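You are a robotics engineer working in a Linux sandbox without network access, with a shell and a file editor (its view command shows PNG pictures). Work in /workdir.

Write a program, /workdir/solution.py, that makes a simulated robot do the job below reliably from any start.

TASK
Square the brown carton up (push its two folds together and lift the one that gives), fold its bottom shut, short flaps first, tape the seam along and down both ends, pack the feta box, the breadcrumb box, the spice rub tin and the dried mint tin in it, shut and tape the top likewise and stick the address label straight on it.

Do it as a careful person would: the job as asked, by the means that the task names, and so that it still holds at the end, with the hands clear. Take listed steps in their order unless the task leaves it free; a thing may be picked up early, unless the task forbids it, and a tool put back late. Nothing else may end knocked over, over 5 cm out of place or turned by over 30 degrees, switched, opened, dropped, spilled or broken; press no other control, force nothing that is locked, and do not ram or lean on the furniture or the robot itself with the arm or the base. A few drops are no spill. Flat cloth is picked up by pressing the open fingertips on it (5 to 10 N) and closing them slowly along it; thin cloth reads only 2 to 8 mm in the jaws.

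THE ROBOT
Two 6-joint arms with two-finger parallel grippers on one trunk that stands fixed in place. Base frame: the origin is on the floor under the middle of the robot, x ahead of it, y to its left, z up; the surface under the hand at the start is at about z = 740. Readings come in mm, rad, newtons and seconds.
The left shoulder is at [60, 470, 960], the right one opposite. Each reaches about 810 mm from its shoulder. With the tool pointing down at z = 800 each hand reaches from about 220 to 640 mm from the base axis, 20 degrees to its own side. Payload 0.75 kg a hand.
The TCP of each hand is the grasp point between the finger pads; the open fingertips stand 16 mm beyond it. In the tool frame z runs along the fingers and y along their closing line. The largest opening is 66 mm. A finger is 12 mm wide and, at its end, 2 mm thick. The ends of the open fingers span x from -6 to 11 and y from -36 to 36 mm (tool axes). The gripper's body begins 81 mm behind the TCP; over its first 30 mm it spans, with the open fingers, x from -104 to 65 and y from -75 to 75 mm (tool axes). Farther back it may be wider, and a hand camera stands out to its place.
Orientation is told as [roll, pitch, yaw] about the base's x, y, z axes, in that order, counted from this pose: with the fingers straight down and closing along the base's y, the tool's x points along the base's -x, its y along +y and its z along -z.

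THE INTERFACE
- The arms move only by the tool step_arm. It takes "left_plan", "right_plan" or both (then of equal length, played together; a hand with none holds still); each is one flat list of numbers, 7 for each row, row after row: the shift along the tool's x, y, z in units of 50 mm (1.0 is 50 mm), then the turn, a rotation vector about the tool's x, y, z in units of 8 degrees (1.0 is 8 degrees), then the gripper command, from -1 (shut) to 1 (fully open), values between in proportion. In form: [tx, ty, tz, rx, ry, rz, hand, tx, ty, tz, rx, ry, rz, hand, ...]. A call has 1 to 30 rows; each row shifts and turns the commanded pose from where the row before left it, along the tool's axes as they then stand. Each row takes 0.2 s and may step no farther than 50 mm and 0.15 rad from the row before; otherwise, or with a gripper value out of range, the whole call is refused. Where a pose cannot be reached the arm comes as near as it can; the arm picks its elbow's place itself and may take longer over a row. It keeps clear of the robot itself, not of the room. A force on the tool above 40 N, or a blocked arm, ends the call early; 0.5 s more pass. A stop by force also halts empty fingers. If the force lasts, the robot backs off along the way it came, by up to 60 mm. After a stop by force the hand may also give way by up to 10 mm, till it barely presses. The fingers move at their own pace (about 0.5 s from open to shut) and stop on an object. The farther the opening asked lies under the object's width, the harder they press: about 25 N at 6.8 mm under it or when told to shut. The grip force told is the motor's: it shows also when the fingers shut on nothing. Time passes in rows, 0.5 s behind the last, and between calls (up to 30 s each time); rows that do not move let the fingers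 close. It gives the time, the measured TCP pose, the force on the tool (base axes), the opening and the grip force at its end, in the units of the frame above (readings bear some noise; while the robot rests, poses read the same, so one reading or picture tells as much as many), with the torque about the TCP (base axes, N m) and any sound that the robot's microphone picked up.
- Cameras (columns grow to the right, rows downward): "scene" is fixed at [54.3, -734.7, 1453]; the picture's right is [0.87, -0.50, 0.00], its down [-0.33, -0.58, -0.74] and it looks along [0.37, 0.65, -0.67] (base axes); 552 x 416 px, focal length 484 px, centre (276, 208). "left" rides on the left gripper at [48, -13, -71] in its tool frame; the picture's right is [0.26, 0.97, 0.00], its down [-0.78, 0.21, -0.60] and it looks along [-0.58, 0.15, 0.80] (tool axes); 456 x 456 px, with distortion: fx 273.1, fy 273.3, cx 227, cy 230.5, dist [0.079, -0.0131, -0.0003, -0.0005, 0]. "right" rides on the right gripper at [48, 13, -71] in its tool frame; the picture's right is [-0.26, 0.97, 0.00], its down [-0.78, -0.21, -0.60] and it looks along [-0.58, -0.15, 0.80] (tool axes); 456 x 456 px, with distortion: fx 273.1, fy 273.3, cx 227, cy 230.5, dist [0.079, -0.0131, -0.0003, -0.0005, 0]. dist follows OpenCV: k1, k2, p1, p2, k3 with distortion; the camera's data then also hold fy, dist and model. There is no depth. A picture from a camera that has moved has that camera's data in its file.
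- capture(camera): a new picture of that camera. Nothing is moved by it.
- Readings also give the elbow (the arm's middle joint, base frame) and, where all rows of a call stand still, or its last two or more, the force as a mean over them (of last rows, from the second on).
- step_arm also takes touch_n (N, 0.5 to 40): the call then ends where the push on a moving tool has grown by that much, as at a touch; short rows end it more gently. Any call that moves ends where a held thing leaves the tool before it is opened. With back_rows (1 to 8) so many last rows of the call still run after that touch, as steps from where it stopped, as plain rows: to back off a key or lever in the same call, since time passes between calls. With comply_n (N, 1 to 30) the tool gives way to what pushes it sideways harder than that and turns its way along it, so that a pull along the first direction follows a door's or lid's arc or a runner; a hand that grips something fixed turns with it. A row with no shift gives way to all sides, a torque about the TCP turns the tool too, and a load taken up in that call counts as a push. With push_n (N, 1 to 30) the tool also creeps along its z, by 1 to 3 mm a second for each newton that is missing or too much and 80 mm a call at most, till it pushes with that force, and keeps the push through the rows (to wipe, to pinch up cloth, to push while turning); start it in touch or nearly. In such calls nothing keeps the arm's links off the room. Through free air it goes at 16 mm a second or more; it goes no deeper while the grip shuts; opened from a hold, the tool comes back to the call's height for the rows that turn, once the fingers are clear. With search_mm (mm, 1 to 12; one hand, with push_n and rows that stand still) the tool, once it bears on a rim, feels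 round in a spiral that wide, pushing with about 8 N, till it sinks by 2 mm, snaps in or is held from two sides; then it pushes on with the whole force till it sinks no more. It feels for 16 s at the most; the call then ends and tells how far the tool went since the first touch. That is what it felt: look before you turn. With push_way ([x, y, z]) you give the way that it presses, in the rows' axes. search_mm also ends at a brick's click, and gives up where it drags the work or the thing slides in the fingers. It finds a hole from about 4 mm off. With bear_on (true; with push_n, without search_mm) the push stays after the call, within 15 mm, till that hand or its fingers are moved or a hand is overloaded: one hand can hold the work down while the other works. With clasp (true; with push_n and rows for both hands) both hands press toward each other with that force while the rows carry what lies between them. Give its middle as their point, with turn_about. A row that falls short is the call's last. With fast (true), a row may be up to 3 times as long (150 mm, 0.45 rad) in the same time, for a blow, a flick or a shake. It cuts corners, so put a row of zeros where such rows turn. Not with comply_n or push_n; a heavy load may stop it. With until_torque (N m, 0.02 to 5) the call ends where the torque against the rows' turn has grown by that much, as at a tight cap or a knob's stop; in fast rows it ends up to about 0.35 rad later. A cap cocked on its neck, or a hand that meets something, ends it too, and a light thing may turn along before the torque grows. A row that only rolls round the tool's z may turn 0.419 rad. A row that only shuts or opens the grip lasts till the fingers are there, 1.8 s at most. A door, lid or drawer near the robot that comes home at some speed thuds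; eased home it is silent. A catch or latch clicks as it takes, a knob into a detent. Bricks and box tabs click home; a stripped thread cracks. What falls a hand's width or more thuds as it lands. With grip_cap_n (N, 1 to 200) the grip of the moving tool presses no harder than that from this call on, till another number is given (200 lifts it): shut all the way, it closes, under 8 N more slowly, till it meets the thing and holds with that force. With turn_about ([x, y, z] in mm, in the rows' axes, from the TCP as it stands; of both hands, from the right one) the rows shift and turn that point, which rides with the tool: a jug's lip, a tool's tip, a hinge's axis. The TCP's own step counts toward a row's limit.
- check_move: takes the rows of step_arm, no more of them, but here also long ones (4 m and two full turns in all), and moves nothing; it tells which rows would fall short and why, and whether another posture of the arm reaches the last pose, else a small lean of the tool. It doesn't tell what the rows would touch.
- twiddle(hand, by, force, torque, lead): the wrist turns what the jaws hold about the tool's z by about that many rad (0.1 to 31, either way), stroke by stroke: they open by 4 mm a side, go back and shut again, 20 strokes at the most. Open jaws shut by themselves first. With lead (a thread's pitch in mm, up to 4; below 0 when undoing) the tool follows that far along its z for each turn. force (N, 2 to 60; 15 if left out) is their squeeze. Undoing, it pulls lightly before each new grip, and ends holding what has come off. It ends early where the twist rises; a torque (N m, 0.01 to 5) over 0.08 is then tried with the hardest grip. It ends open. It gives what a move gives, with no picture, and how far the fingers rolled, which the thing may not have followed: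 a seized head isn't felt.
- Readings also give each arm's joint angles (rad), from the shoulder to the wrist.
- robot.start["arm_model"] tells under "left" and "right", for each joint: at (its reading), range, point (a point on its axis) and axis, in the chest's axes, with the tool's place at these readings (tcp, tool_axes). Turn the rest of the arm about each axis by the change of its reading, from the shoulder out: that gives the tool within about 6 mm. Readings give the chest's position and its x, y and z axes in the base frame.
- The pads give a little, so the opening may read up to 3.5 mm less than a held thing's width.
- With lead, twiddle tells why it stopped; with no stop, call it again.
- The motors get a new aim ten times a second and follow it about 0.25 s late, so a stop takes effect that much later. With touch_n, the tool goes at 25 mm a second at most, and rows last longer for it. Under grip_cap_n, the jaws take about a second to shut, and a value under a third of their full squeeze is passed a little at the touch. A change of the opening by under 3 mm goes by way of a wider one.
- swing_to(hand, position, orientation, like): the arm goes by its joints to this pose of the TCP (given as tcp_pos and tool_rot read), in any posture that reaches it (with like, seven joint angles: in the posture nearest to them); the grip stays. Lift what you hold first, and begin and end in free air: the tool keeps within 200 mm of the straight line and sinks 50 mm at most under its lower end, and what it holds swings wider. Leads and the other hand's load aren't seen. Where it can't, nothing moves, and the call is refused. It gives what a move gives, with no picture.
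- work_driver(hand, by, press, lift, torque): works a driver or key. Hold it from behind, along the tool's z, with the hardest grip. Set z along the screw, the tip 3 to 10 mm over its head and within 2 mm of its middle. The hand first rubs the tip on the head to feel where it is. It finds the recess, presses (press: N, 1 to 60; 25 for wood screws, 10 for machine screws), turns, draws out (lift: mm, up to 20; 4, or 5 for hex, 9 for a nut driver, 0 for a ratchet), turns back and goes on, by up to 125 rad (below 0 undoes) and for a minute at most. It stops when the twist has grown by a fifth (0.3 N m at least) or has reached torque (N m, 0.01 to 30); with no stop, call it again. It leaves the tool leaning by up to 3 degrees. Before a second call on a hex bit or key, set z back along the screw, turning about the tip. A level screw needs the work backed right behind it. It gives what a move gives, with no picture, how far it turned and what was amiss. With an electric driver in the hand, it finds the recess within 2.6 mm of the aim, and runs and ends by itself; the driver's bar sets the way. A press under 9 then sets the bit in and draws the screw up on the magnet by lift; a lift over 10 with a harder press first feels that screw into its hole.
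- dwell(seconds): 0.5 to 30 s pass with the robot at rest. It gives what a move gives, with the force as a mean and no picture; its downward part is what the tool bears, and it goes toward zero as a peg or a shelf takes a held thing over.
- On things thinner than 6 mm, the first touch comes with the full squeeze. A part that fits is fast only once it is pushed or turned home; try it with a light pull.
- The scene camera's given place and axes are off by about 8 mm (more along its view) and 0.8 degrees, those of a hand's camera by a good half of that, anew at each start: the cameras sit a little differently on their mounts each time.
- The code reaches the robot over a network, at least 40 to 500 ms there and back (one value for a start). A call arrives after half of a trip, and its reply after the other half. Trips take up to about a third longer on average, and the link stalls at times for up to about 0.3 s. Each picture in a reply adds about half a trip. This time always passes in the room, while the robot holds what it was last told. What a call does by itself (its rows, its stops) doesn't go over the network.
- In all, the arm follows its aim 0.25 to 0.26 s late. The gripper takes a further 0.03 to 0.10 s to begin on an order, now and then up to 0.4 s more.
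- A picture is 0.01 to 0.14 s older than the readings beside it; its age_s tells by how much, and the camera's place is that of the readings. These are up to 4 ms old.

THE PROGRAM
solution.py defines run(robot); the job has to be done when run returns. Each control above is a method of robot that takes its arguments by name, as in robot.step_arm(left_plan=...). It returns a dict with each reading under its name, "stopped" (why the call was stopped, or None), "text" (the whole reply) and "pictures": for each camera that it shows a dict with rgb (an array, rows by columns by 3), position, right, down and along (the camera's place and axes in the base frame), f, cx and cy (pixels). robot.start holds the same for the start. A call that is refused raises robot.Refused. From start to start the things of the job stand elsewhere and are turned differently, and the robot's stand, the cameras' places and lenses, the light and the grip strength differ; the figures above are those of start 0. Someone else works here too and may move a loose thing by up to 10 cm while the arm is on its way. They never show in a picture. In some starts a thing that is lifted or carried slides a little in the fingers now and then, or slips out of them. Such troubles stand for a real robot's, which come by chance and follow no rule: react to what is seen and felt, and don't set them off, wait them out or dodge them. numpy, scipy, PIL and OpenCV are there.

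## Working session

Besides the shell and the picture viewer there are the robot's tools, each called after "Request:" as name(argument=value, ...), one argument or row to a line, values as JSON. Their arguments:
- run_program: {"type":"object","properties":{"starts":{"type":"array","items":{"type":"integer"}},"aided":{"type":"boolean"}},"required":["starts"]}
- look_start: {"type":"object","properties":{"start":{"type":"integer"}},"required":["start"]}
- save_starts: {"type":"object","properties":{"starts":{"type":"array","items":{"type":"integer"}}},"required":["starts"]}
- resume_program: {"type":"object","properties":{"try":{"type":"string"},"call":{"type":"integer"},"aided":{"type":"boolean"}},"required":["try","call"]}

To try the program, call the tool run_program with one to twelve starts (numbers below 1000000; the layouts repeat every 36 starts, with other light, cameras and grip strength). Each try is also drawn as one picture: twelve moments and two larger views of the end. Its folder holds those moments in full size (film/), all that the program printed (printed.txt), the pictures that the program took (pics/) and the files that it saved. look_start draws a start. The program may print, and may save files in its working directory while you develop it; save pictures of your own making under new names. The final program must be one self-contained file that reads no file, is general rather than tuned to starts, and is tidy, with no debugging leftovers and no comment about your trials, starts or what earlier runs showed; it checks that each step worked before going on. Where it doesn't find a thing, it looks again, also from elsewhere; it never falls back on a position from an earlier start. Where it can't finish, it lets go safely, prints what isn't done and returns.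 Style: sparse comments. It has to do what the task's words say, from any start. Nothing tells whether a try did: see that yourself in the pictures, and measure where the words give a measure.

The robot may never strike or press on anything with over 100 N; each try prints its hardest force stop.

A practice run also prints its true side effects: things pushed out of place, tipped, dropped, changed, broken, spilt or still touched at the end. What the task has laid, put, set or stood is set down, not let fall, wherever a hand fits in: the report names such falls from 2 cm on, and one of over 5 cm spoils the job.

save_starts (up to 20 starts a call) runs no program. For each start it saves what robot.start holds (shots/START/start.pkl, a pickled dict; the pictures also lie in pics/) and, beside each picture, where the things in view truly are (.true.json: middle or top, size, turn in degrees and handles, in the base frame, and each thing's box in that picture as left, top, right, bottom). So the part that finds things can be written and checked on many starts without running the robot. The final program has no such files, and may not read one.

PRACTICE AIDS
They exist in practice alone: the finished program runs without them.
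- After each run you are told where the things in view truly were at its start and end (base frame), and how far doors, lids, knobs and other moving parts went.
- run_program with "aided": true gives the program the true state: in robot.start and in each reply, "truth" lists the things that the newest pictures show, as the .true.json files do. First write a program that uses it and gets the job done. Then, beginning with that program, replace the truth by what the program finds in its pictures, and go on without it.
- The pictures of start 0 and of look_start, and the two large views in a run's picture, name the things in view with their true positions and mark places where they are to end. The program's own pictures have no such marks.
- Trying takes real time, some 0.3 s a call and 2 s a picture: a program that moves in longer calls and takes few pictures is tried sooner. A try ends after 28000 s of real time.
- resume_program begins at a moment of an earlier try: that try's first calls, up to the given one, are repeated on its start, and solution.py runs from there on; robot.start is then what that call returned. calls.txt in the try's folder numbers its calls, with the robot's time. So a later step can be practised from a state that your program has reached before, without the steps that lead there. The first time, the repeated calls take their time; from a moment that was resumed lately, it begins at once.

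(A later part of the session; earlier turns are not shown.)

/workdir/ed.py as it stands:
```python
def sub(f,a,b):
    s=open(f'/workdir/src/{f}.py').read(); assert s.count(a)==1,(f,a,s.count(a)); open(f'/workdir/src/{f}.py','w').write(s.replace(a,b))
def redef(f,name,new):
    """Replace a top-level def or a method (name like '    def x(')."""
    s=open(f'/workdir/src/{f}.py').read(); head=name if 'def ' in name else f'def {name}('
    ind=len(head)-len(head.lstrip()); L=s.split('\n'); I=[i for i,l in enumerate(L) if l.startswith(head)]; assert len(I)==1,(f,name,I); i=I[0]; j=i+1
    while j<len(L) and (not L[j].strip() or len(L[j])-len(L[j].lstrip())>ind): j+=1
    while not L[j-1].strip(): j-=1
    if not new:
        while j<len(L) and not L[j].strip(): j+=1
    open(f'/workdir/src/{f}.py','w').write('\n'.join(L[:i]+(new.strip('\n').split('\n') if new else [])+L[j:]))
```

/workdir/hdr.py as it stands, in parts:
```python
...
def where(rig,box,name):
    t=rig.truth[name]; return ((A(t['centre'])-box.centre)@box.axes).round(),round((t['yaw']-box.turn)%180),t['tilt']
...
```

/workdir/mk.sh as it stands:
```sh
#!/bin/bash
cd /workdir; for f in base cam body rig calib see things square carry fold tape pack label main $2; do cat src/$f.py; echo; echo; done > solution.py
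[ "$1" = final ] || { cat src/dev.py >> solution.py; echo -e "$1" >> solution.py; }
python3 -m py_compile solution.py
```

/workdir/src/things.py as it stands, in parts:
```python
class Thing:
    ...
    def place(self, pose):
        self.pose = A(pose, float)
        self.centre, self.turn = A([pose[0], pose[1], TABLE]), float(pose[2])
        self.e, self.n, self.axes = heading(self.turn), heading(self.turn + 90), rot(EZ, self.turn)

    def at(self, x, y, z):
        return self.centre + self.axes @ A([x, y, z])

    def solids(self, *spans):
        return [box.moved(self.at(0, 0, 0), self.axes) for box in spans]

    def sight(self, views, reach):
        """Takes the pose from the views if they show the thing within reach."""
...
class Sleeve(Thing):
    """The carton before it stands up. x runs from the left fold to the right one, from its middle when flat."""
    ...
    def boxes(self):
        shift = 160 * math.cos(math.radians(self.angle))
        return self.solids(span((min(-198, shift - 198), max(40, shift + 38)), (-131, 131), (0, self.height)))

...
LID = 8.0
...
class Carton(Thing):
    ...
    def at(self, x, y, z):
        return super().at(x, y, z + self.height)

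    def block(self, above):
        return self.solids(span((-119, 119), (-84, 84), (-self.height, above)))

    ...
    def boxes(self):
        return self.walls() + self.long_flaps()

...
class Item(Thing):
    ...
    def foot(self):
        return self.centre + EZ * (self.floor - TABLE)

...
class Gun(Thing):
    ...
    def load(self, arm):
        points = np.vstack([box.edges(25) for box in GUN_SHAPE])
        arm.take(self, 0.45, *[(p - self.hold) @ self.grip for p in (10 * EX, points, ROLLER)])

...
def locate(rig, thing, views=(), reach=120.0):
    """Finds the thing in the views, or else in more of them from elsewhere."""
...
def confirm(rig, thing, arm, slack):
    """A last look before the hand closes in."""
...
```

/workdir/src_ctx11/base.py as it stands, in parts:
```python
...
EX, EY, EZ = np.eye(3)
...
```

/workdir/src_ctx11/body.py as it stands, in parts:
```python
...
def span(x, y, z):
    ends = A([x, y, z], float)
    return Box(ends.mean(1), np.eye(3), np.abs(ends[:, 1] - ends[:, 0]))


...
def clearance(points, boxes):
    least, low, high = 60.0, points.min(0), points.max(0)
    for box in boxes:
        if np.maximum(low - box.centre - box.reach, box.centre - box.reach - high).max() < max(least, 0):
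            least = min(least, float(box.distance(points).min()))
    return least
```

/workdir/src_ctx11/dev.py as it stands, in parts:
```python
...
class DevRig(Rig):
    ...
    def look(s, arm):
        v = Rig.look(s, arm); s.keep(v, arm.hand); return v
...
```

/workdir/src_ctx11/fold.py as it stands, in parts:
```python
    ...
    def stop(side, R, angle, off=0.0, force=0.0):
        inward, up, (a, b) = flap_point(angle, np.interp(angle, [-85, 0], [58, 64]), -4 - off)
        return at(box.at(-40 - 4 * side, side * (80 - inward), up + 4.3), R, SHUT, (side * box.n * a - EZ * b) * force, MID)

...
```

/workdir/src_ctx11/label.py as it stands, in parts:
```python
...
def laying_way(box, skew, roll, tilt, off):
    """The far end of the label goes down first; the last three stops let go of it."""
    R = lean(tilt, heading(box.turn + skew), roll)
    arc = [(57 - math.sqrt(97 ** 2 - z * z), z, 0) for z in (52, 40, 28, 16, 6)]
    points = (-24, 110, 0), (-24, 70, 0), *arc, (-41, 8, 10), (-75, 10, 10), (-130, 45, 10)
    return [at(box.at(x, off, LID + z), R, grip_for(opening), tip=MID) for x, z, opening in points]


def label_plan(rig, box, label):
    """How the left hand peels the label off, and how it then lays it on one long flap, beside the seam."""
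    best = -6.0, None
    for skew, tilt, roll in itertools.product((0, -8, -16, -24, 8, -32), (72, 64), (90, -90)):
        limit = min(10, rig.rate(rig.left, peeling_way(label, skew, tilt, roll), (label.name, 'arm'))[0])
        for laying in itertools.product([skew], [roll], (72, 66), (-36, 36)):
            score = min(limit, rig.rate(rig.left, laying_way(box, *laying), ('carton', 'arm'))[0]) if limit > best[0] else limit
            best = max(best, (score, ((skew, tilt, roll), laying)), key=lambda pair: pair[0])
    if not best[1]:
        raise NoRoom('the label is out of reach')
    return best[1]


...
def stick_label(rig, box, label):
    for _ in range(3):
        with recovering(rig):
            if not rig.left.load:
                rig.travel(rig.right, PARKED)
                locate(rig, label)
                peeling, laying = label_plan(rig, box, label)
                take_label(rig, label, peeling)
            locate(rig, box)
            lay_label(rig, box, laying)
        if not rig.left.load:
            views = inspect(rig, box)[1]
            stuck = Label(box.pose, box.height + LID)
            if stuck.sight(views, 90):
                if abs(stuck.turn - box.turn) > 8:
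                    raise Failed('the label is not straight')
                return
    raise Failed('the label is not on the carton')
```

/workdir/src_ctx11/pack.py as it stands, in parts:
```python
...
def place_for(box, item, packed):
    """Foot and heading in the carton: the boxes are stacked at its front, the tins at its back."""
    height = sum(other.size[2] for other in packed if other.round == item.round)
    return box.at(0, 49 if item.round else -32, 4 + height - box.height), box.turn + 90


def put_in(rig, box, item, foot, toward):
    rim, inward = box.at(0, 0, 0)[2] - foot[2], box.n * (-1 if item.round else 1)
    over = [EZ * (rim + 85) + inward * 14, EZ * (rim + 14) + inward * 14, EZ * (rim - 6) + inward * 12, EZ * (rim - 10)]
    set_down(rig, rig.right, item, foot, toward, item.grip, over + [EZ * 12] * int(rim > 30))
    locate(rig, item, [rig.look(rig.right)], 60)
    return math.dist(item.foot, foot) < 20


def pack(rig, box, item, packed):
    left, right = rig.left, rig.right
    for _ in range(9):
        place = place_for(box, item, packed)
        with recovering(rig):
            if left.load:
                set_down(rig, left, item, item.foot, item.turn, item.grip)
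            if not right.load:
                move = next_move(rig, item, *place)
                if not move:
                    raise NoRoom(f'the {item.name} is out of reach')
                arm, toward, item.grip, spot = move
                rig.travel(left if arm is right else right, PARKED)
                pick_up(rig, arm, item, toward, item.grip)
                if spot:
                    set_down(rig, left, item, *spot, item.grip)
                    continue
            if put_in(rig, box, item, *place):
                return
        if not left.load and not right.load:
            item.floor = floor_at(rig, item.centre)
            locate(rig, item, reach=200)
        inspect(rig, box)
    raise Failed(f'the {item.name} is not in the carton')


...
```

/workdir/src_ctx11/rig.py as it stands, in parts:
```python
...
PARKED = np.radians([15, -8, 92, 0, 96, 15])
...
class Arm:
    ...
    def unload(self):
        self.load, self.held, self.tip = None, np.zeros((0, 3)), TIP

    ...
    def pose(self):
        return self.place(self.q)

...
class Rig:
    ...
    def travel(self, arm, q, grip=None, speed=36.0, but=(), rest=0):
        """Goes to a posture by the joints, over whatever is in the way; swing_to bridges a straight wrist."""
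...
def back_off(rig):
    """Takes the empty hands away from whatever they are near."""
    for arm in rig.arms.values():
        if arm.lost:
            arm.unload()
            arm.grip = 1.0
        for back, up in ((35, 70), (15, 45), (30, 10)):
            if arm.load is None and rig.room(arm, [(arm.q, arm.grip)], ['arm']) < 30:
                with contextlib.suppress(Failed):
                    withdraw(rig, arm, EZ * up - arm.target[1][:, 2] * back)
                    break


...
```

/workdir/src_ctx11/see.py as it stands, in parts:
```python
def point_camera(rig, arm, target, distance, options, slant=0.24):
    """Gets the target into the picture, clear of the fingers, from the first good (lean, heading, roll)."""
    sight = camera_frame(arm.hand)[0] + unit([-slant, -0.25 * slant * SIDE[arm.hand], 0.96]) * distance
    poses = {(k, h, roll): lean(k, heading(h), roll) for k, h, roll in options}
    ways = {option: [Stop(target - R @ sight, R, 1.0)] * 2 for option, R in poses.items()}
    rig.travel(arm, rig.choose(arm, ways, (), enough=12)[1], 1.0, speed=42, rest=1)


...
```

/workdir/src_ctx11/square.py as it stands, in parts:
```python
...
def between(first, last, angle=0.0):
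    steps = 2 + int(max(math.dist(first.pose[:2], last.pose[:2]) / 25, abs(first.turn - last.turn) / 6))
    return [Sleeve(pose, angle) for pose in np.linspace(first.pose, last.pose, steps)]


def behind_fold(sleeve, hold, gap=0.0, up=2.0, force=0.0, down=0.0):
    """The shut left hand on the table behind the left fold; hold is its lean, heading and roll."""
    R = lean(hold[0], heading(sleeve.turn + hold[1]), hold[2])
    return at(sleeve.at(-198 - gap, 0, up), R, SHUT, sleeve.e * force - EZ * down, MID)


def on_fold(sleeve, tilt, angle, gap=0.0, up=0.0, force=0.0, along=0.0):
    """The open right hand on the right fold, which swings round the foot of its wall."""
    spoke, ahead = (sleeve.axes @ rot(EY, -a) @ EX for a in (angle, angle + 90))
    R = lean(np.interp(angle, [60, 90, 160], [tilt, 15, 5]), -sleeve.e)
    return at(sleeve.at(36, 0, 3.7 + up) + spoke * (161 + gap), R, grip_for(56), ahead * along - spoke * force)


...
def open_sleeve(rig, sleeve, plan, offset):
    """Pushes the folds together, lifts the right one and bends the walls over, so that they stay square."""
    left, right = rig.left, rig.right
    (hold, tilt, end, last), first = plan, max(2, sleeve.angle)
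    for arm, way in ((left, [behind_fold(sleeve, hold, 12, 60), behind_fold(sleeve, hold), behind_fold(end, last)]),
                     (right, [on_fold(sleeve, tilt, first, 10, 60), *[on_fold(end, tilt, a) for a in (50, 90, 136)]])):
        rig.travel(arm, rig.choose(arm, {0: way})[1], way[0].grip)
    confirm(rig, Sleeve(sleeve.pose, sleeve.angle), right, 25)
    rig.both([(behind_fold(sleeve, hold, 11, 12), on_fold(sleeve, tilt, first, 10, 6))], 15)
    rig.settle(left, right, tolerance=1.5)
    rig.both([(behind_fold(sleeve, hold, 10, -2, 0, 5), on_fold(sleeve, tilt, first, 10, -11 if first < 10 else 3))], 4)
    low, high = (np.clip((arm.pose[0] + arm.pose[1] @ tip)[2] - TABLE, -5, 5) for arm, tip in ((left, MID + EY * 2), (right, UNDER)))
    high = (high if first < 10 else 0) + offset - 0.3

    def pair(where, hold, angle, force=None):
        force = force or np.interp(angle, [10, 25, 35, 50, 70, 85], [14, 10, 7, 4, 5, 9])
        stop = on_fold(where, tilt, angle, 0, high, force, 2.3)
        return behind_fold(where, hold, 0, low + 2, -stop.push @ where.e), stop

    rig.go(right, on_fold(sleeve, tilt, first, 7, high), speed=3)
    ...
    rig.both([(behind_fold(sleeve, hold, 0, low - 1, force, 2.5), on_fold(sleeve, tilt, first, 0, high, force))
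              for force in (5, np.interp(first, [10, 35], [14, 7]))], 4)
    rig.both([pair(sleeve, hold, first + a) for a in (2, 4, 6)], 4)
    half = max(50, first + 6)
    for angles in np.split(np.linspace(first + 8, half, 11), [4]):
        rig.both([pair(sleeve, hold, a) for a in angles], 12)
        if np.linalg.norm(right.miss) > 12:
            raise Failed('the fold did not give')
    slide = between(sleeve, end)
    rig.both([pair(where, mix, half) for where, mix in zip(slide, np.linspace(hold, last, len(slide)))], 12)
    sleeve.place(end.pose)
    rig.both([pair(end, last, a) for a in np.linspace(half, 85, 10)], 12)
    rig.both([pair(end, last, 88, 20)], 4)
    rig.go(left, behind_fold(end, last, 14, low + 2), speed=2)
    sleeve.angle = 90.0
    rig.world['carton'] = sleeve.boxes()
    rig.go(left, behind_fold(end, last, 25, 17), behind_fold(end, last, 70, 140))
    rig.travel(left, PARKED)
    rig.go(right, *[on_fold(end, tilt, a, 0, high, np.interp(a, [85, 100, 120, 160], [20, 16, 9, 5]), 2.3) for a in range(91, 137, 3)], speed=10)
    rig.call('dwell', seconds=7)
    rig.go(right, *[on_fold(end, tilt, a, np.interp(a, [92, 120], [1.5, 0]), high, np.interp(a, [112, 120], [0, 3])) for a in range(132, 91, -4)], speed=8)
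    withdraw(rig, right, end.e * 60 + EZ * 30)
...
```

View /workdir/v/a.png

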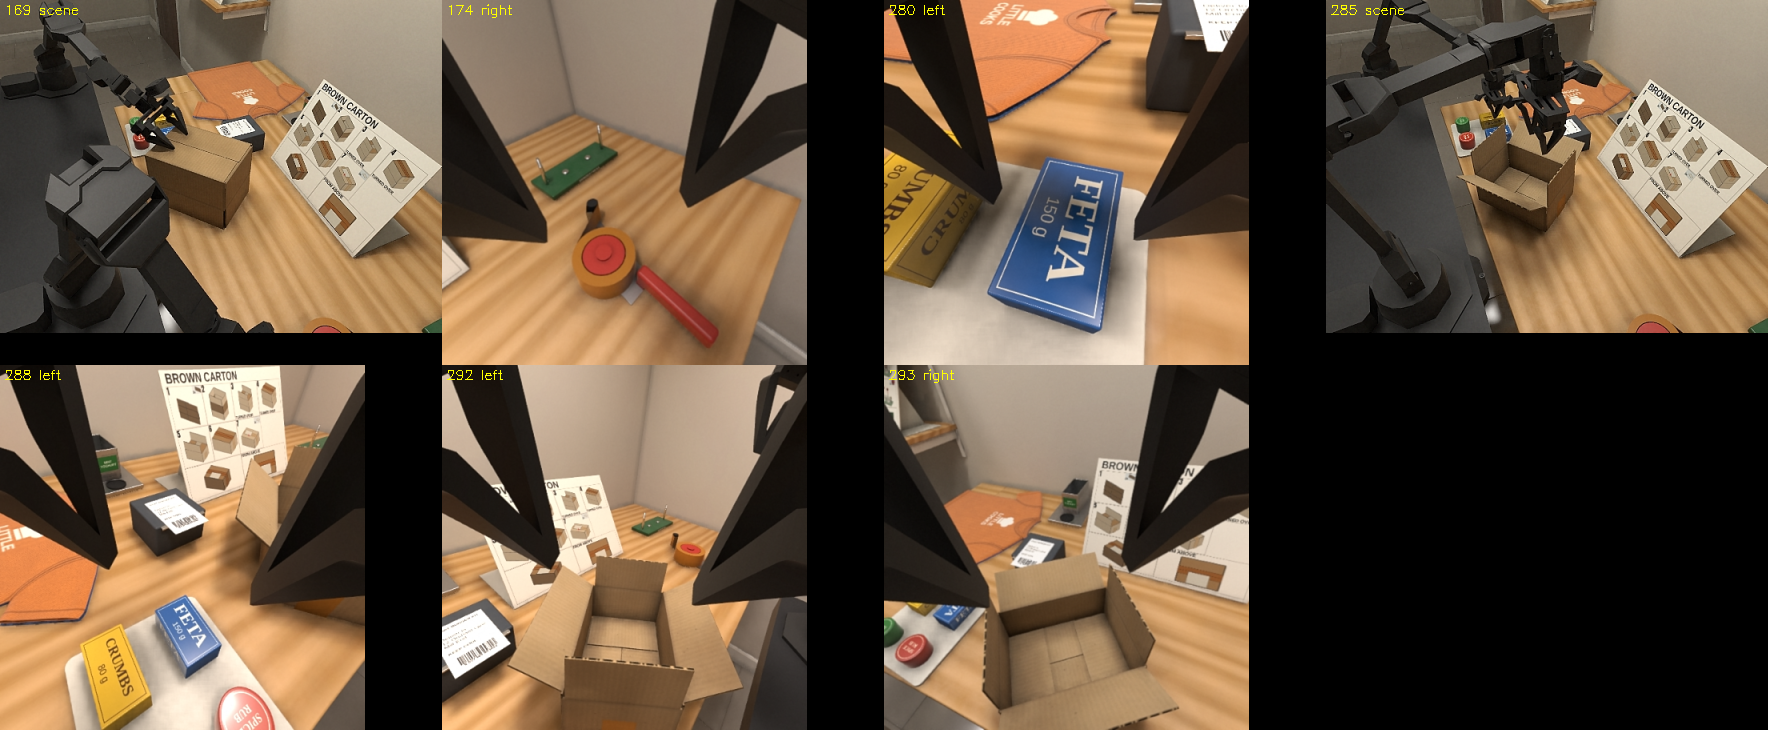

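```bash
cd /workdir; python3 - <<'E'
from ed import *
sub('label','''    best = -6.0, None
    for skew''','''    best, rig.world['carton'] = (-2.0, None), box.block(LID - 16)
    for skew''')
sub('label',"laying_way(box, *laying), ('carton', 'arm'))[0])","laying_way(box, *laying), ('arm',))[0])")
sub('label','''    if not best[1]:
''','''    rig.world['carton'] = box.boxes()
    if not best[1]:
''')
sub('square','''    confirm(rig, Sleeve(sleeve.pose, sleeve.angle), right, 25)
''','''    confirm(rig, Sleeve(sleeve.pose, sleeve.angle), right, 25)
    rig.world['carton'] = sleeve.solids(span((-198, 198), (-131, 131), (0, 170)))
''')
sub('square','''        stop = on_fold(where, tilt, angle, 0, high, force, 2.3)
        return behind_fold(where, hold, 0, low + 2, -stop.push @ where.e), stop
''','''        stop, up = on_fold(where, tilt, angle, 0, high, force, 2.3), np.interp(angle, [30, 50], [0, 5])
        return behind_fold(where, hold, -up / math.tan(math.radians(angle)), low + 2 + up, -stop.push @ where.e), stop
''')
sub('square','''    slide = between(sleeve, end)
''','''    slide, sleeve.angle = between(sleeve, end), half
''')
sub('square',"behind_fold(end, last, 14, low + 2), speed=2)","behind_fold(end, last, 14, low + 7), speed=2)")
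sub('rig','''        if arm.lost:
            arm.unload()
''','''        if arm.lost:
            thing = arm.load.thing
            thing.place([*(thing.centre + arm.pose[0])[:2] / 2, thing.turn])
            arm.unload()
''')
sub('pack','''    height = sum(other.size[2] for other in packed if other.round == item.round)
    return box.at(0, 49 if item.round else -32, 4 + height - box.height), box.turn + 90
''','''    foot = box.at(0, 49 if item.round else -32, 4 - box.height)
    return foot + EZ * sum(other.size[2] for other in packed if math.dist(other.centre, foot) < 45), box.turn + 90
''')
sub('pack','''    locate(rig, item, [rig.look(rig.right)], 60)
    return math.dist(item.foot, foot) < 20
''','''    if not item.sight([rig.look(rig.right)], 60):
        point_camera(rig, rig.right, foot + EZ * item.size[2], 280, [(k, toward + h, 0) for k in (0, 5) for h in (0, 20, -20)])
        locate(rig, item, [rig.look(rig.right)], 60)
    return math.dist(item.foot, foot) < 25
''')
sub('pack','''                if not move:
                    raise''','''                if not move and clearance(item.foot[None] + EZ * 20, box.block(0)) < -15:
                    return
                if not move:
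                    raise''')
E
cat src/tape.py src/carry.py
```

```text
ASIDE = (430, -730, -5)
# How far the roller goes down the near end and the far one; the top's strip stops short of the bottom's.
TAPE_ENDS = {'bottom': (-50, -46), 'top': (-45, -37)}


def hold_seam(rig, box):
    left = rig.left
    ways = {(k, h): [at(box.at(-58, 0, z), lean(k, heading(box.turn + h)), 1.0, tip=UNDER) for z in (85, LID)]
            for k in (54, 60) for h in (0, 8, -8, 16, -16, -25)}
    pick, q = rig.choose(left, ways)
    rig.travel(left, q, 1.0)
    rig.settle(left, tolerance=2.0)
    down = ways[pick][1]
    rig.go(left, down._replace(push=-EZ * 10), down._replace(push=-EZ * 22), speed=9)
    if left.miss[2] > 10:
        raise Failed('the flaps do not go flat')
    rig.world['carton'] = box.block(LID)


def reach_gun(rig, gun, height, grip=None):
    """Takes the right hand over the gun's place; returns by how much it has to be skewed to spare the wrist."""
    ways = {skew: [gun.skewed(skew).over(z) for z in (height, 0)] for skew in (0, 7, -7, 14, -14, 21, -21)}
    skew, q = rig.choose(rig.right, ways, (gun.name, 'table', 'carton'), enough=6)
    rig.travel(rig.right, q, grip, speed=24 if rig.right.load else 36)
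    return skew


def take_gun(rig, gun):
    right = rig.right
    gun.hold, gun.grip = GUN_HOLD, GUN_GRIP
    skew = reach_gun(rig, gun, 100, grip_for(48))
    confirm(rig, gun, right, 30)
    rig.go(right, gun.skewed(skew).over(55))
    rig.settle(right)
    confirm(rig, gun, right, 14)
    gun.home = gun.pose if gun.home is None else gun.home
    rig.go(right, gun.skewed(skew).over(0), speed=10)
    rig.settle(right)
    rig.fingers(right, 0)
    if not 17 < right.opening < 27:
        rig.fingers(right, 48)
        raise Failed('the tape gun is not in the hand')
    gun.place(gun.skewed(skew).pose)
    gun.load(right)
    del rig.world[gun.name]
    rig.go(right, gun.over(35), speed=10)


def lay_gun_down(rig, gun, pose):
    right = rig.right
    gun.place(pose)
    gun.place(gun.skewed(reach_gun(rig, gun, 35)).pose)
    rig.settle(right, tolerance=2.5)
    with contextlib.suppress(Stopped):
        rig.go(right, gun.over(0, 3), speed=6)
    right.unload()
    rig.world[gun.name] = gun.boxes()
    rig.play({right: right.wait(2)})
    rig.fingers(right, 44)
    rig.go(right, gun.over(45), speed=12)
    rig.go(right, gun.over(100))


def bring_gun(rig, gun, pose):
    """Sees to it that the gun lies at the pose, whether it is in the hand or elsewhere."""
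    for _ in range(5):
        with recovering(rig):
            if not rig.right.load:
                take_gun(rig, gun)
            lay_gun_down(rig, gun, pose)
        if not rig.right.load:
            locate(rig, gun, [rig.look(rig.right)], 300)
            if math.dist(gun.pose[:2], pose[:2]) < 30 and abs(wrap(gun.turn - pose[2])) < 25:
                return
    raise Failed('the tape gun does not lie where it should')


def tape_colour(view):
    hue, sat, val = cv2.split(cv2.cvtColor(view.rgb, cv2.COLOR_RGB2HSV).astype(np.float32))
    return np.clip((sat - 130) / 50, 0, 1) * (hue > 6) * (hue < 24) * (val > 25)


def gun_error(view, gun, pose):
    """How far the roller lies off along its axle, and the droop, from the tape's edges; None if unseen."""
    p, R = pose
    rows = A([(141, -59), (135, -58), (126, -56), (55, -39), (45, -42), (35, -43), (20, -41)], float)
    z = np.arange(-90.0, 91)
    points = np.dstack([np.repeat(rows[:, None], len(z), 1), np.tile(z, (len(rows), 1))])
    seen = view.sample(tape_colour(view), p + (points - gun.hold) @ gun.grip @ R.T)
    band = np.r_[[-1 / 20] * 10, [0] * 2, [1 / 45] * 45, [0] * 2, [-1 / 20] * 10]
    fits = [np.convolve(row, band, 'same') for row in seen]
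    shift, droop = np.meshgrid(np.arange(-55, 30, 0.5), np.arange(-8, 20, 0.25))
    score = np.mean([np.interp(shift + (141 - x) * np.sin(np.radians(droop)), z, fit) for x, fit in zip(rows[:, 0], fits)], 0)
    score -= 0.0004 * np.abs(shift + 175 * np.sin(np.radians(droop)))
    if score.max() < 0.55:
        return None
    best = score > score.max() - 0.03
    return shift[best].mean(), droop[best].mean()


def pin_aside(rig, box):
    left = rig.left
    rig.world['lane'] = [span((-330, 120), (-32, 32), (-100, 260)).moved(box.at(0, 0, 0), box.axes)]
    ways = {(k, h): [at(box.at(-62, 58, z), lean(k, heading(box.turn + h)), SHUT, tip=UNDER) for z in (LID + 25, LID)]
            for h in (-46, -38, -54, -30) for k in (56, 62)}
    pick, q = rig.choose(left, ways)
    del rig.world['lane']
    p, R = left.target
    rig.go(left, Stop(p + EZ * 10, R), Stop(p + EZ * 30, R), speed=10)
    rig.play({left: left.swing([q], 25, SHUT)})
    rig.settle(left, tolerance=2.0)
    rig.go(left, ways[pick][1]._replace(push=-EZ * 20), speed=8)


def aim_gun(rig, box, gun):
    right = rig.right
    way = [gun.on(box, 155, 45, 5), gun.on(box, 131, -50, 5), gun.on(box, 0, 12, 22), gun.on(box, -118, 12, 34), gun.on(box, -131, -48, 66)]
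    rig.travel(right, rig.choose(right, {0: way}, ('carton', 'table', 'arm', 'leaflet'))[1], speed=24)
    for x, z in ((155, 45), (155, 45), (130, 70), (100, 50)):
        rig.go(right, gun.on(box, x, z, 5), speed=12)
        rig.settle(right, tolerance=2.5)
        error = gun_error(rig.look(rig.left), gun, right.pose)
        if error:
            gun.correct(*error)
            gun.load(right)
            if abs(error[0]) < 8:
                return
    raise Failed('the roller of the tape gun is not in sight')


def start_tape(rig, box, gun):
    right, low = rig.right, TAPE_ENDS[box.side][0]
    rig.go(right, *gun.run(box, (155, 30, 5), (152, low, 5)), speed=14)
    for press in (8, 11, 13):
        rig.settle(right, tolerance=2.5)
        rig.heard.clear()
        rig.go(right, gun.on(box, 130.5, low, 5, press), speed=5, rest=2)
        rig.go(right, gun.on(box, 130.5, -10, 5, press, 4), speed=6)
        if 'rip' in rig.heard:
            return
        rig.go(right, *gun.run(box, (150, -10, 5), (150, low, 5)), speed=10)
    raise Failed('the tape does not take')


def draw_tape(rig, box, gun):
    """Over the near edge, along the seam and down the far end; tells whether the strip is in one piece."""
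    right, low = rig.right, TAPE_ENDS[box.side][1]
    rig.heard.clear()
    rig.go(right, *gun.run(box, (127, 4, 5, 8, 1), (122, 15, 5, 8), (112, 14, 6, 6, -3), (102, 12, 8, 4, -11)), speed=4)
    rig.go(right, gun.on(box, 35, 12, 12, 4, -11), speed=9)
    pin_aside(rig, box)
    rig.go(right, *gun.run(box, (-50, 12, 15, 4, -11), (-100, 12, 18, 3, -9)), speed=9)
    level = right.miss[2]
    for x in range(-113, -145, -5):
        rig.go(right, gun.on(box, x, 12, 19, 3, -9), speed=5)
        if right.miss[2] < level - 6:
            break
    rig.go(right, *gun.run(box, (-131, 3, 30, -1, -7), (-130.5, -2, 50, -5, -5), (-130.5, -4, 72, -7, -4),
                           (-130.5, -18, 70, -10, -4), (-130.5, -28, 68, -12, -3)), speed=7, turn=4)
    whole = 'snap' not in rig.heard
    rig.go(right, gun.on(box, -130.5, low, 66, -12, -3), speed=7, rest=1)
    rig.go(right, *gun.run(box, (-131, low + 2, 60, -6), (-165, low, 52), (-170, 60, 52)), speed=10, turn=4, rest=2)
    for z in (90, 130):
        if rig.heard[-1:] != ['snap']:
            rig.go(right, gun.on(box, -170, z, 45), speed=10, rest=4)
    if 'snap' not in rig.heard:
        raise Failed('the tape is not cut')
    return whole


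def tear_off(rig, box, gun):
    """Lifts the gun from wherever it got stuck, which cuts the tape."""
    p, R = rig.right.target
    x, _, z = (p + R @ rig.right.tip - box.at(0, 0, LID)) @ box.axes
    if abs(x) < 200 and z < 40:
        x = x + 25 * np.sign(x) * (z < 5)
        rig.go(rig.right, *gun.run(box, (x, z, 20 if x > -110 else 55), (x, 45, 45), (x - 25, 130, 45)), speed=10, turn=4)


def view_ends(rig, box):
    for arm, side in ((rig.left, -1), (rig.right, 1)):
        options = [(k, box.turn + 90 + 90 * side + h, 0) for k in (40, 48, 32, 56) for h in (0, -20, 20, -40, 40)]
        point_camera(rig, arm, box.at(side * 119, 0, -20), 270, options)
        yield rig.look(arm)


def shows_tape(views, box):
    """Whether the middle is yellower than the card beside it, all along the seam and down both ends."""
    def share(path, views):
        points = A([[box.at(x, y, z) for y in (-10, 10, -42, 42)] for x, z in path])
        colours = A([view.sample(cv2.blur(view.rgb, (3, 3)).astype(float), points) + 5 for view in views])
        warmth = np.log(colours[..., 0] / colours[..., 2])
        return ((warmth[..., :2].min(-1) - warmth[..., 2:].max(-1)).max(0) > 0.22).mean()

    ends = [share([(side * 118.5, z) for z in range(-4, -36, -5)], [view]) for side, view in zip((-1, 1), views)]
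    return min(share([(x, LID) for x in range(-105, 106, 10)], views), *ends) > 0.85


def lay_strip(rig, box, gun):
    hold_seam(rig, box)
    take_gun(rig, gun)
    aim_gun(rig, box, gun)
    try:
        start_tape(rig, box, gun)
        return draw_tape(rig, box, gun)
    except Failed:
        if rig.right.opening > 12:
            tear_off(rig, box, gun)
        raise


def tape_seam(rig, box, gun):
    for _ in range(6):
        whole = False
        with recovering(rig):
            whole = lay_strip(rig, box, gun)
            withdraw(rig, rig.left, EZ * 60 - box.e * 30)
            rig.travel(rig.left, PARKED, 1.0)
        if rig.right.load:
            bring_gun(rig, gun, gun.home if whole and box.side == 'top' else ASIDE)
        else:
            locate(rig, gun, reach=300)
        box.long = [90.0] * 2
        views = inspect(rig, box)[1]
        if whole and shows_tape([*view_ends(rig, box), *views], box):
            return
    raise Failed(f'the {box.side} seam is not taped')
def clasp_and_turn(rig, path, lift, squeeze, across, skew=0.0):
    """Carries the carton by its end walls along (middle of the hold, turn, roll, left hand's dip, right hand's tilt)."""
    left, right = rig.left, rig.right

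    def left_stop(frame, option, gap=0.0, force=squeeze):
        middle, turn, roll, dip, _ = frame
        e = heading(turn)
        R = rot(EZ, option[1]) @ rot(np.cross(EZ, e), dip * option[2]) @ rot(e, roll + option[0]) @ lean(90, e)
        return at(middle - e * (118.5 + gap + 5 * abs(R[:, 0] @ e)) - rot(e, roll) @ EZ * skew, R, SHUT, e * force, MID)

    def right_stop(frame, option, gap=0.0, force=squeeze):
        middle, turn, roll, _, tilt = frame
        e = heading(turn)
        R = rot(e, roll + across) @ lean(90 - tilt, -e, option)
        return at(middle + e * (118.5 + gap + 5 * abs(R[:, 0] @ e)), R, grip_for(62), -e * force, MID)

    def above(frame, by):
        return (frame[0] + EZ * by, *frame[1:])

    keys = [path[0], above(path[0], lift[0]), *path[1:-1], above(path[-1], lift[1]), above(path[-1], 10)]
    frames = [tuple(x + (y - x) * t for x, y in zip(a, b)) for a, b in zip(keys, keys[1:])
              for t in np.linspace(0, 1, 2 + int(max(abs(b[1] - a[1]), abs(b[2] - a[2])) / 9))[1:]]
    picks = {}
    lefts = [(r, yaw, k) for yaw in (0, -15, -25, 15, -35) for k in (1, 0.6) for r in (0, 90, 180, -90, -120, -150, 150, 60)]
    for arm, stop, options in ((left, left_stop, lefts), (right, right_stop, (0, 180))):
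        ways = {o: [stop(above(path[0], 50), o, 30, 0), stop(path[0], o, 15, 0), *[stop(f, o) for f in frames],
                    stop(path[-1], o, 25, 0)] for o in options}
        picks[arm], q = rig.choose(arm, ways, ('carton', 'arm'))
        rig.travel(arm, q, ways[picks[arm]][0].grip)

    def pair(frame, gap=0.0, force=squeeze):
        return left_stop(frame, picks[left], gap, force), right_stop(frame, picks[right], gap, force)

    rig.both([pair(path[0], 15, 0)], 20)
    rig.settle(left, right, tolerance=2.5)
    rig.both([pair(path[0], 0, 2), pair(path[0])], 5)
    rig.both([pair(f) for f in frames], 15)
    with contextlib.suppress(Stopped):
        rig.both([pair(path[-1], 0, squeeze * 0.7), pair(above(path[-1], -2), 0, 4)], 4)
    rig.both([pair(path[-1], 14, 0)], 4)
    rig.both([pair(above(path[-1], 30), 35, 0)])


def work_place(rig):
    places = [(394 - 0.3 * k, -215 - k, -52 + k / 20) for k in range(0, 71, 10)]
    return max(places, key=lambda pose: min(14, room_for(rig, Carton(pose, 'top', 90, 90))))


def stand_up(rig, sleeve):
    """Sets the squared carton on its top flaps, bottom up."""
    for _ in range(3):
        box = Carton(work_place(rig), 'bottom')
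        start, end = sleeve.at(-79, 0, 113.5), box.at(0, 30, -46.5)
        middle = (start + end) / 2 * [1, 1, 0] + EZ * (TABLE + 205)
        with recovering(rig):
            path = [(start, sleeve.turn, 0, 24, 10), (middle, (sleeve.turn + box.turn) / 2, -50, 0, 15), (end, box.turn, -90, 10, 26)]
            clasp_and_turn(rig, path, (70, 30), 12, 90, 6)
        if inspect(rig, box, sleeve)[0] is box:
            return box
        if sleeve.angle < 80:
            square_up(rig, sleeve)
    raise Failed('the carton does not stand up')


def turn_over(rig, box):
    for _ in range(3):
        goal = Carton(work_place(rig), 'top')
        start, end = box.at(0, 0, -70), goal.at(0, 0, -23)
        middle = (start + end) / 2 * [1, 1, 0] + EZ * (TABLE + 210)
        with recovering(rig):
            clasp_and_turn(rig, [(start, box.turn, 0, 20, 26), (middle, -70, 90, 0, 0), (end, goal.turn, 180, 20, -26)], (70, 90), 15, 0)
        if inspect(rig, goal, box)[0] is goal:
            return goal
    raise Failed('the carton is not turned over')
```

```bash
cd /workdir; cat harness.py | head -120; cat hall.sh
```

```text
"""Kinematic run over layouts: harness.py FIRST LAST layouts... [-v]"""
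exec(open('/workdir/lib.py').read())
import io, warnings, contextlib as cl; warnings.simplefilter("ignore")
LAY=pickle.load(open('/workdir/lay0.pkl','rb')); verbose='-v' in sys.argv
start=pickle.load(open('/workdir/shots/0/start.pkl','rb'))
def stack():
    f=sys._getframe(1); S={}
    while f: S.setdefault(f.f_code.co_name,f); f=f.f_back
    return S
class Fake:
    Refused=type('Refused',(Exception,),{}); start=start; rows=0; held={}
    def reply(s):
        o=dict(start); o['stopped']=None; S=stack(); o['heard']='snap' if 'draw_tape' in S and rig.right.push@rig.right.push==0 else 'rip'; o['time_s']=s.rows*.2
        for h,a in rig.arms.items():
            q=a.goal-a.offset; o[h+'_joint angles']=np.insert(q,2,0).tolist(); p,R=chain(h,q)[:2]
            if 'fingers' in S and S['fingers'].f_locals['arm'] is a: s.held[h]=21 if 'take_gun' in S else S['pick_up'].f_locals['item'].size[1]-1 if 'pick_up' in S else 0
            if a.grip>-.99: s.held[h]=0
            o[h+'_tcp_pos']=p.tolist(); o[h+'_tool_rot']=Rot.from_matrix(R@DOWN).as_euler('xyz').tolist(); o[h+'_opening']=max(33*(a.grip+1),s.held.get(h,0))
        return o
    def step_arm(s,**k): s.rows+=max(len(v)//7 for n,v in k.items() if n.endswith('plan'))+4; return s.reply()
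    def swing_to(s,**k): s.rows+=6; return s.reply()
    def dwell(s,seconds): s.rows+=5*seconds; return s.reply()
SKIP=('play','go','both','settle','travel','fingers','point_camera','lookouts','choose','<listcomp>','withdraw','stack','who','check','inspect','locate','__exit__')
def who(): return [n for n in stack() if n not in SKIP][0]
class HRig(Rig):
    def look(s,arm): s.robot.rows+=3; s.pics+=1; return 1
    def choose(s,arm,options,but=('carton','table','arm'),enough=12.):
        o,q=Rig.choose(s,arm,options,but,enough); sc=s.rate(arm,options[o],but)[0]
        if verbose: print('   pick',who(),arm.hand,round(sc),o,np.degrees(q).round())
        if sc<float(os.environ.get("SC",5)): s.notes.append(f'{who()}:{arm.hand[0]}={sc:.0f}')
        return o,q
    def play(s,plans,rest=0):
        n=max(map(len,plans.values())); worst={}; w=who(); S=stack()
        skip={'carton'}|{f.f_locals[k].name for f in S.values() for k in ('item','gun','label') if f.f_code.co_name in ('pick_up','set_down','take_gun','reach_gun','lay_gun_down','take_label') and k in f.f_locals}|{'flaps'}
        for i in sorted({*range(0,n,3),n-1}):
            B={}
            for a in s.arms.values():
                q,g=plans[a][min(i,len(plans[a])-1)][:2] if a in plans else (a.goal,a.grip); B[a.hand]=arm_shape(a,q,g)
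                if a not in plans: continue
                P=B[a.hand][1][:-len(a.held)] if 0 else B[a.hand][1]
                D={k:clearance(P,b) for k,b in s.world.items() if k not in skip and not (a.load and w in ('set_down','pick_up'))}; D['lim']=a.ease(q)+2*('travel' in S)*9; D['deck']=clearance(arm_shape(a,q,1.)[1],[DECK])
                for k,d in D.items(): worst[a.hand[0]+':'+k[:6]]=min(worst.get(a.hand[0]+':'+k[:6],1e3),round(d))
            worst['hands']=min(worst.get('hands',1e3),round(clearance(B['left'][1],B['right'][0])))
        for k,d in worst.items():
            if d<(1 if 'lim' in k else 4): s.bad[w+':'+k]=min(s.bad.get(w+':'+k,99),d)
        return Rig.play(s,plans,rest)
def calibrate(rig):
    rig.swing_to(rig.left,PARKED); rig.swing_to(rig.right,np.radians(SURVEY['right'][-1])); rig.robot.rows+=200; return []
def find(self,views,reach): return (L.pop(self.name) if self.name in L else self.pose),1.
for C in (Sleeve,Carton,Item,Gun,Label): C.find=find
Sleeve.gauge=Carton.gauge=lambda s,v:1.
gun_error=lambda *a:(0,0); shows_tape=lambda *a:True
def leaflet_boxes(views):
    p=L.get('leaflet',(L['foot'],-280,0)); return [span((0,10),(-215,215),(0,330)).moved(A([*p[:2],TABLE]),rot(EZ,p[2])@rot(EY,36))]
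_drag,_os=drag,open_sleeve
def drag(rig,sleeve,goal,ways): rig.notes.append(f'drag{len(ways)}{(goal.pose-sleeve.pose).round().astype(int)}'); _drag(rig,sleeve,goal,ways)
def open_sleeve(rig,sleeve,plan,offset): rig.notes.append(f'{plan[0][:2]}/{plan[1]}>{plan[2].at(-198,0,0)[:2].round().astype(int)}{plan[3][:2]}'.replace(', ',',')); _os(rig,sleeve,plan,offset)
_lg=lay_gun_down
def lay_gun_down(rig,gun,pose): _lg(rig,gun,pose)
if os.path.exists('/workdir/harness_extra.py'): exec(open('/workdir/harness_extra.py').read())
args=[int(a) for a in sys.argv[1:] if a!='-v']
for s in args[2:]:
    L=dict(LAY[s]); robot=Fake(); rig=HRig(robot); rig.notes=[]; rig.bad={}; rig.pics=0; job=Job(rig); t0=time.time(); out=io.StringIO()
    try:
        with cl.redirect_stdout(sys.stdout if verbose else out):
            for k,(name,step) in enumerate(job.steps()):
                if k<args[1]: step()
                if k<args[0]: rig.notes,rig.bad=[],{}
            if args[1]>9: job.clear_hands()
        res='ok'
    except Failed as e: res=f'FAILED {e}'
    except Exception: traceback.print_exc(limit=-3); res='EXC'
    print(s,res,f't={robot.rows*.2:.0f} p={rig.pics} cpu={time.time()-t0:.0f}',*rig.notes,*[f'{k}={d}' for k,d in rig.bad.items()],*set(out.getvalue().splitlines()),flush=True)
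#!/bin/bash
cd /workdir; export OMP_NUM_THREADS=1 OPENBLAS_NUM_THREADS=1; a=$1; b=$2; shift 2; S=${@:-$(seq 0 35)}
echo $S | tr ' ' '\n' | xargs -P2 -n2 python3 harness.py $a $b | sort -n
```

```bash
cd /workdir; time ./hall.sh 9 10 | cut -c1-220
```

```text
0 ok t=1039 p=65 cpu=12
1 ok t=1043 p=65 cpu=9
2 ok t=1036 p=65 cpu=12
3 ok t=1056 p=67 cpu=11
4 ok t=1060 p=67 cpu=10
5 ok t=1037 p=65 cpu=8
6 ok t=1043 p=65 cpu=8
7 ok t=1045 p=65 cpu=8
8 ok t=1045 p=65 cpu=10
9 ok t=1046 p=65 cpu=11
10 ok t=1034 p=65 cpu=10
11 ok t=1054 p=67 cpu=13
12 ok t=1051 p=67 cpu=10
13 ok t=1045 p=65 cpu=8
14 ok t=1033 p=65 cpu=10
15 ok t=1055 p=67 cpu=14
16 ok t=1057 p=67 cpu=20
17 ok t=1062 p=67 cpu=10
18 ok t=1039 p=65 cpu=12 take_label:hands=1
19 ok t=1042 p=65 cpu=8
20 ok t=1046 p=65 cpu=9
21 ok t=1050 p=65 cpu=8
22 ok t=1044 p=65 cpu=9
23 ok t=1043 p=65 cpu=8
24 ok t=1044 p=65 cpu=8
25 ok t=1038 p=65 cpu=8
26 ok t=1040 p=65 cpu=11
27 ok t=1048 p=65 cpu=8
28 ok t=1026 p=65 cpu=11
29 ok t=1026 p=65 cpu=13
30 ok t=1033 p=65 cpu=12
31 ok t=1064 p=65 cpu=9
32 ok t=1039 p=65 cpu=9
33 ok t=1037 p=65 cpu=9
34 ok t=1066 p=65 cpu=12
35 ok t=1060 p=65 cpu=13
real	3m13.906s
user	6m16.337s
sys	0m0.855s
```

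```bash
cd /workdir; python3 - <<'E'
from ed import *
sub('label','''                locate(rig, label)
''','''                locate(rig, label)
                rig.travel(rig.right, PARKED)
''')
E
./hall.sh 9 10 18 2; ./mk.sh 'LAST=10'
```

```text
2 ok t=1038 p=65 cpu=12
18 ok t=1038 p=65 cpu=12
```

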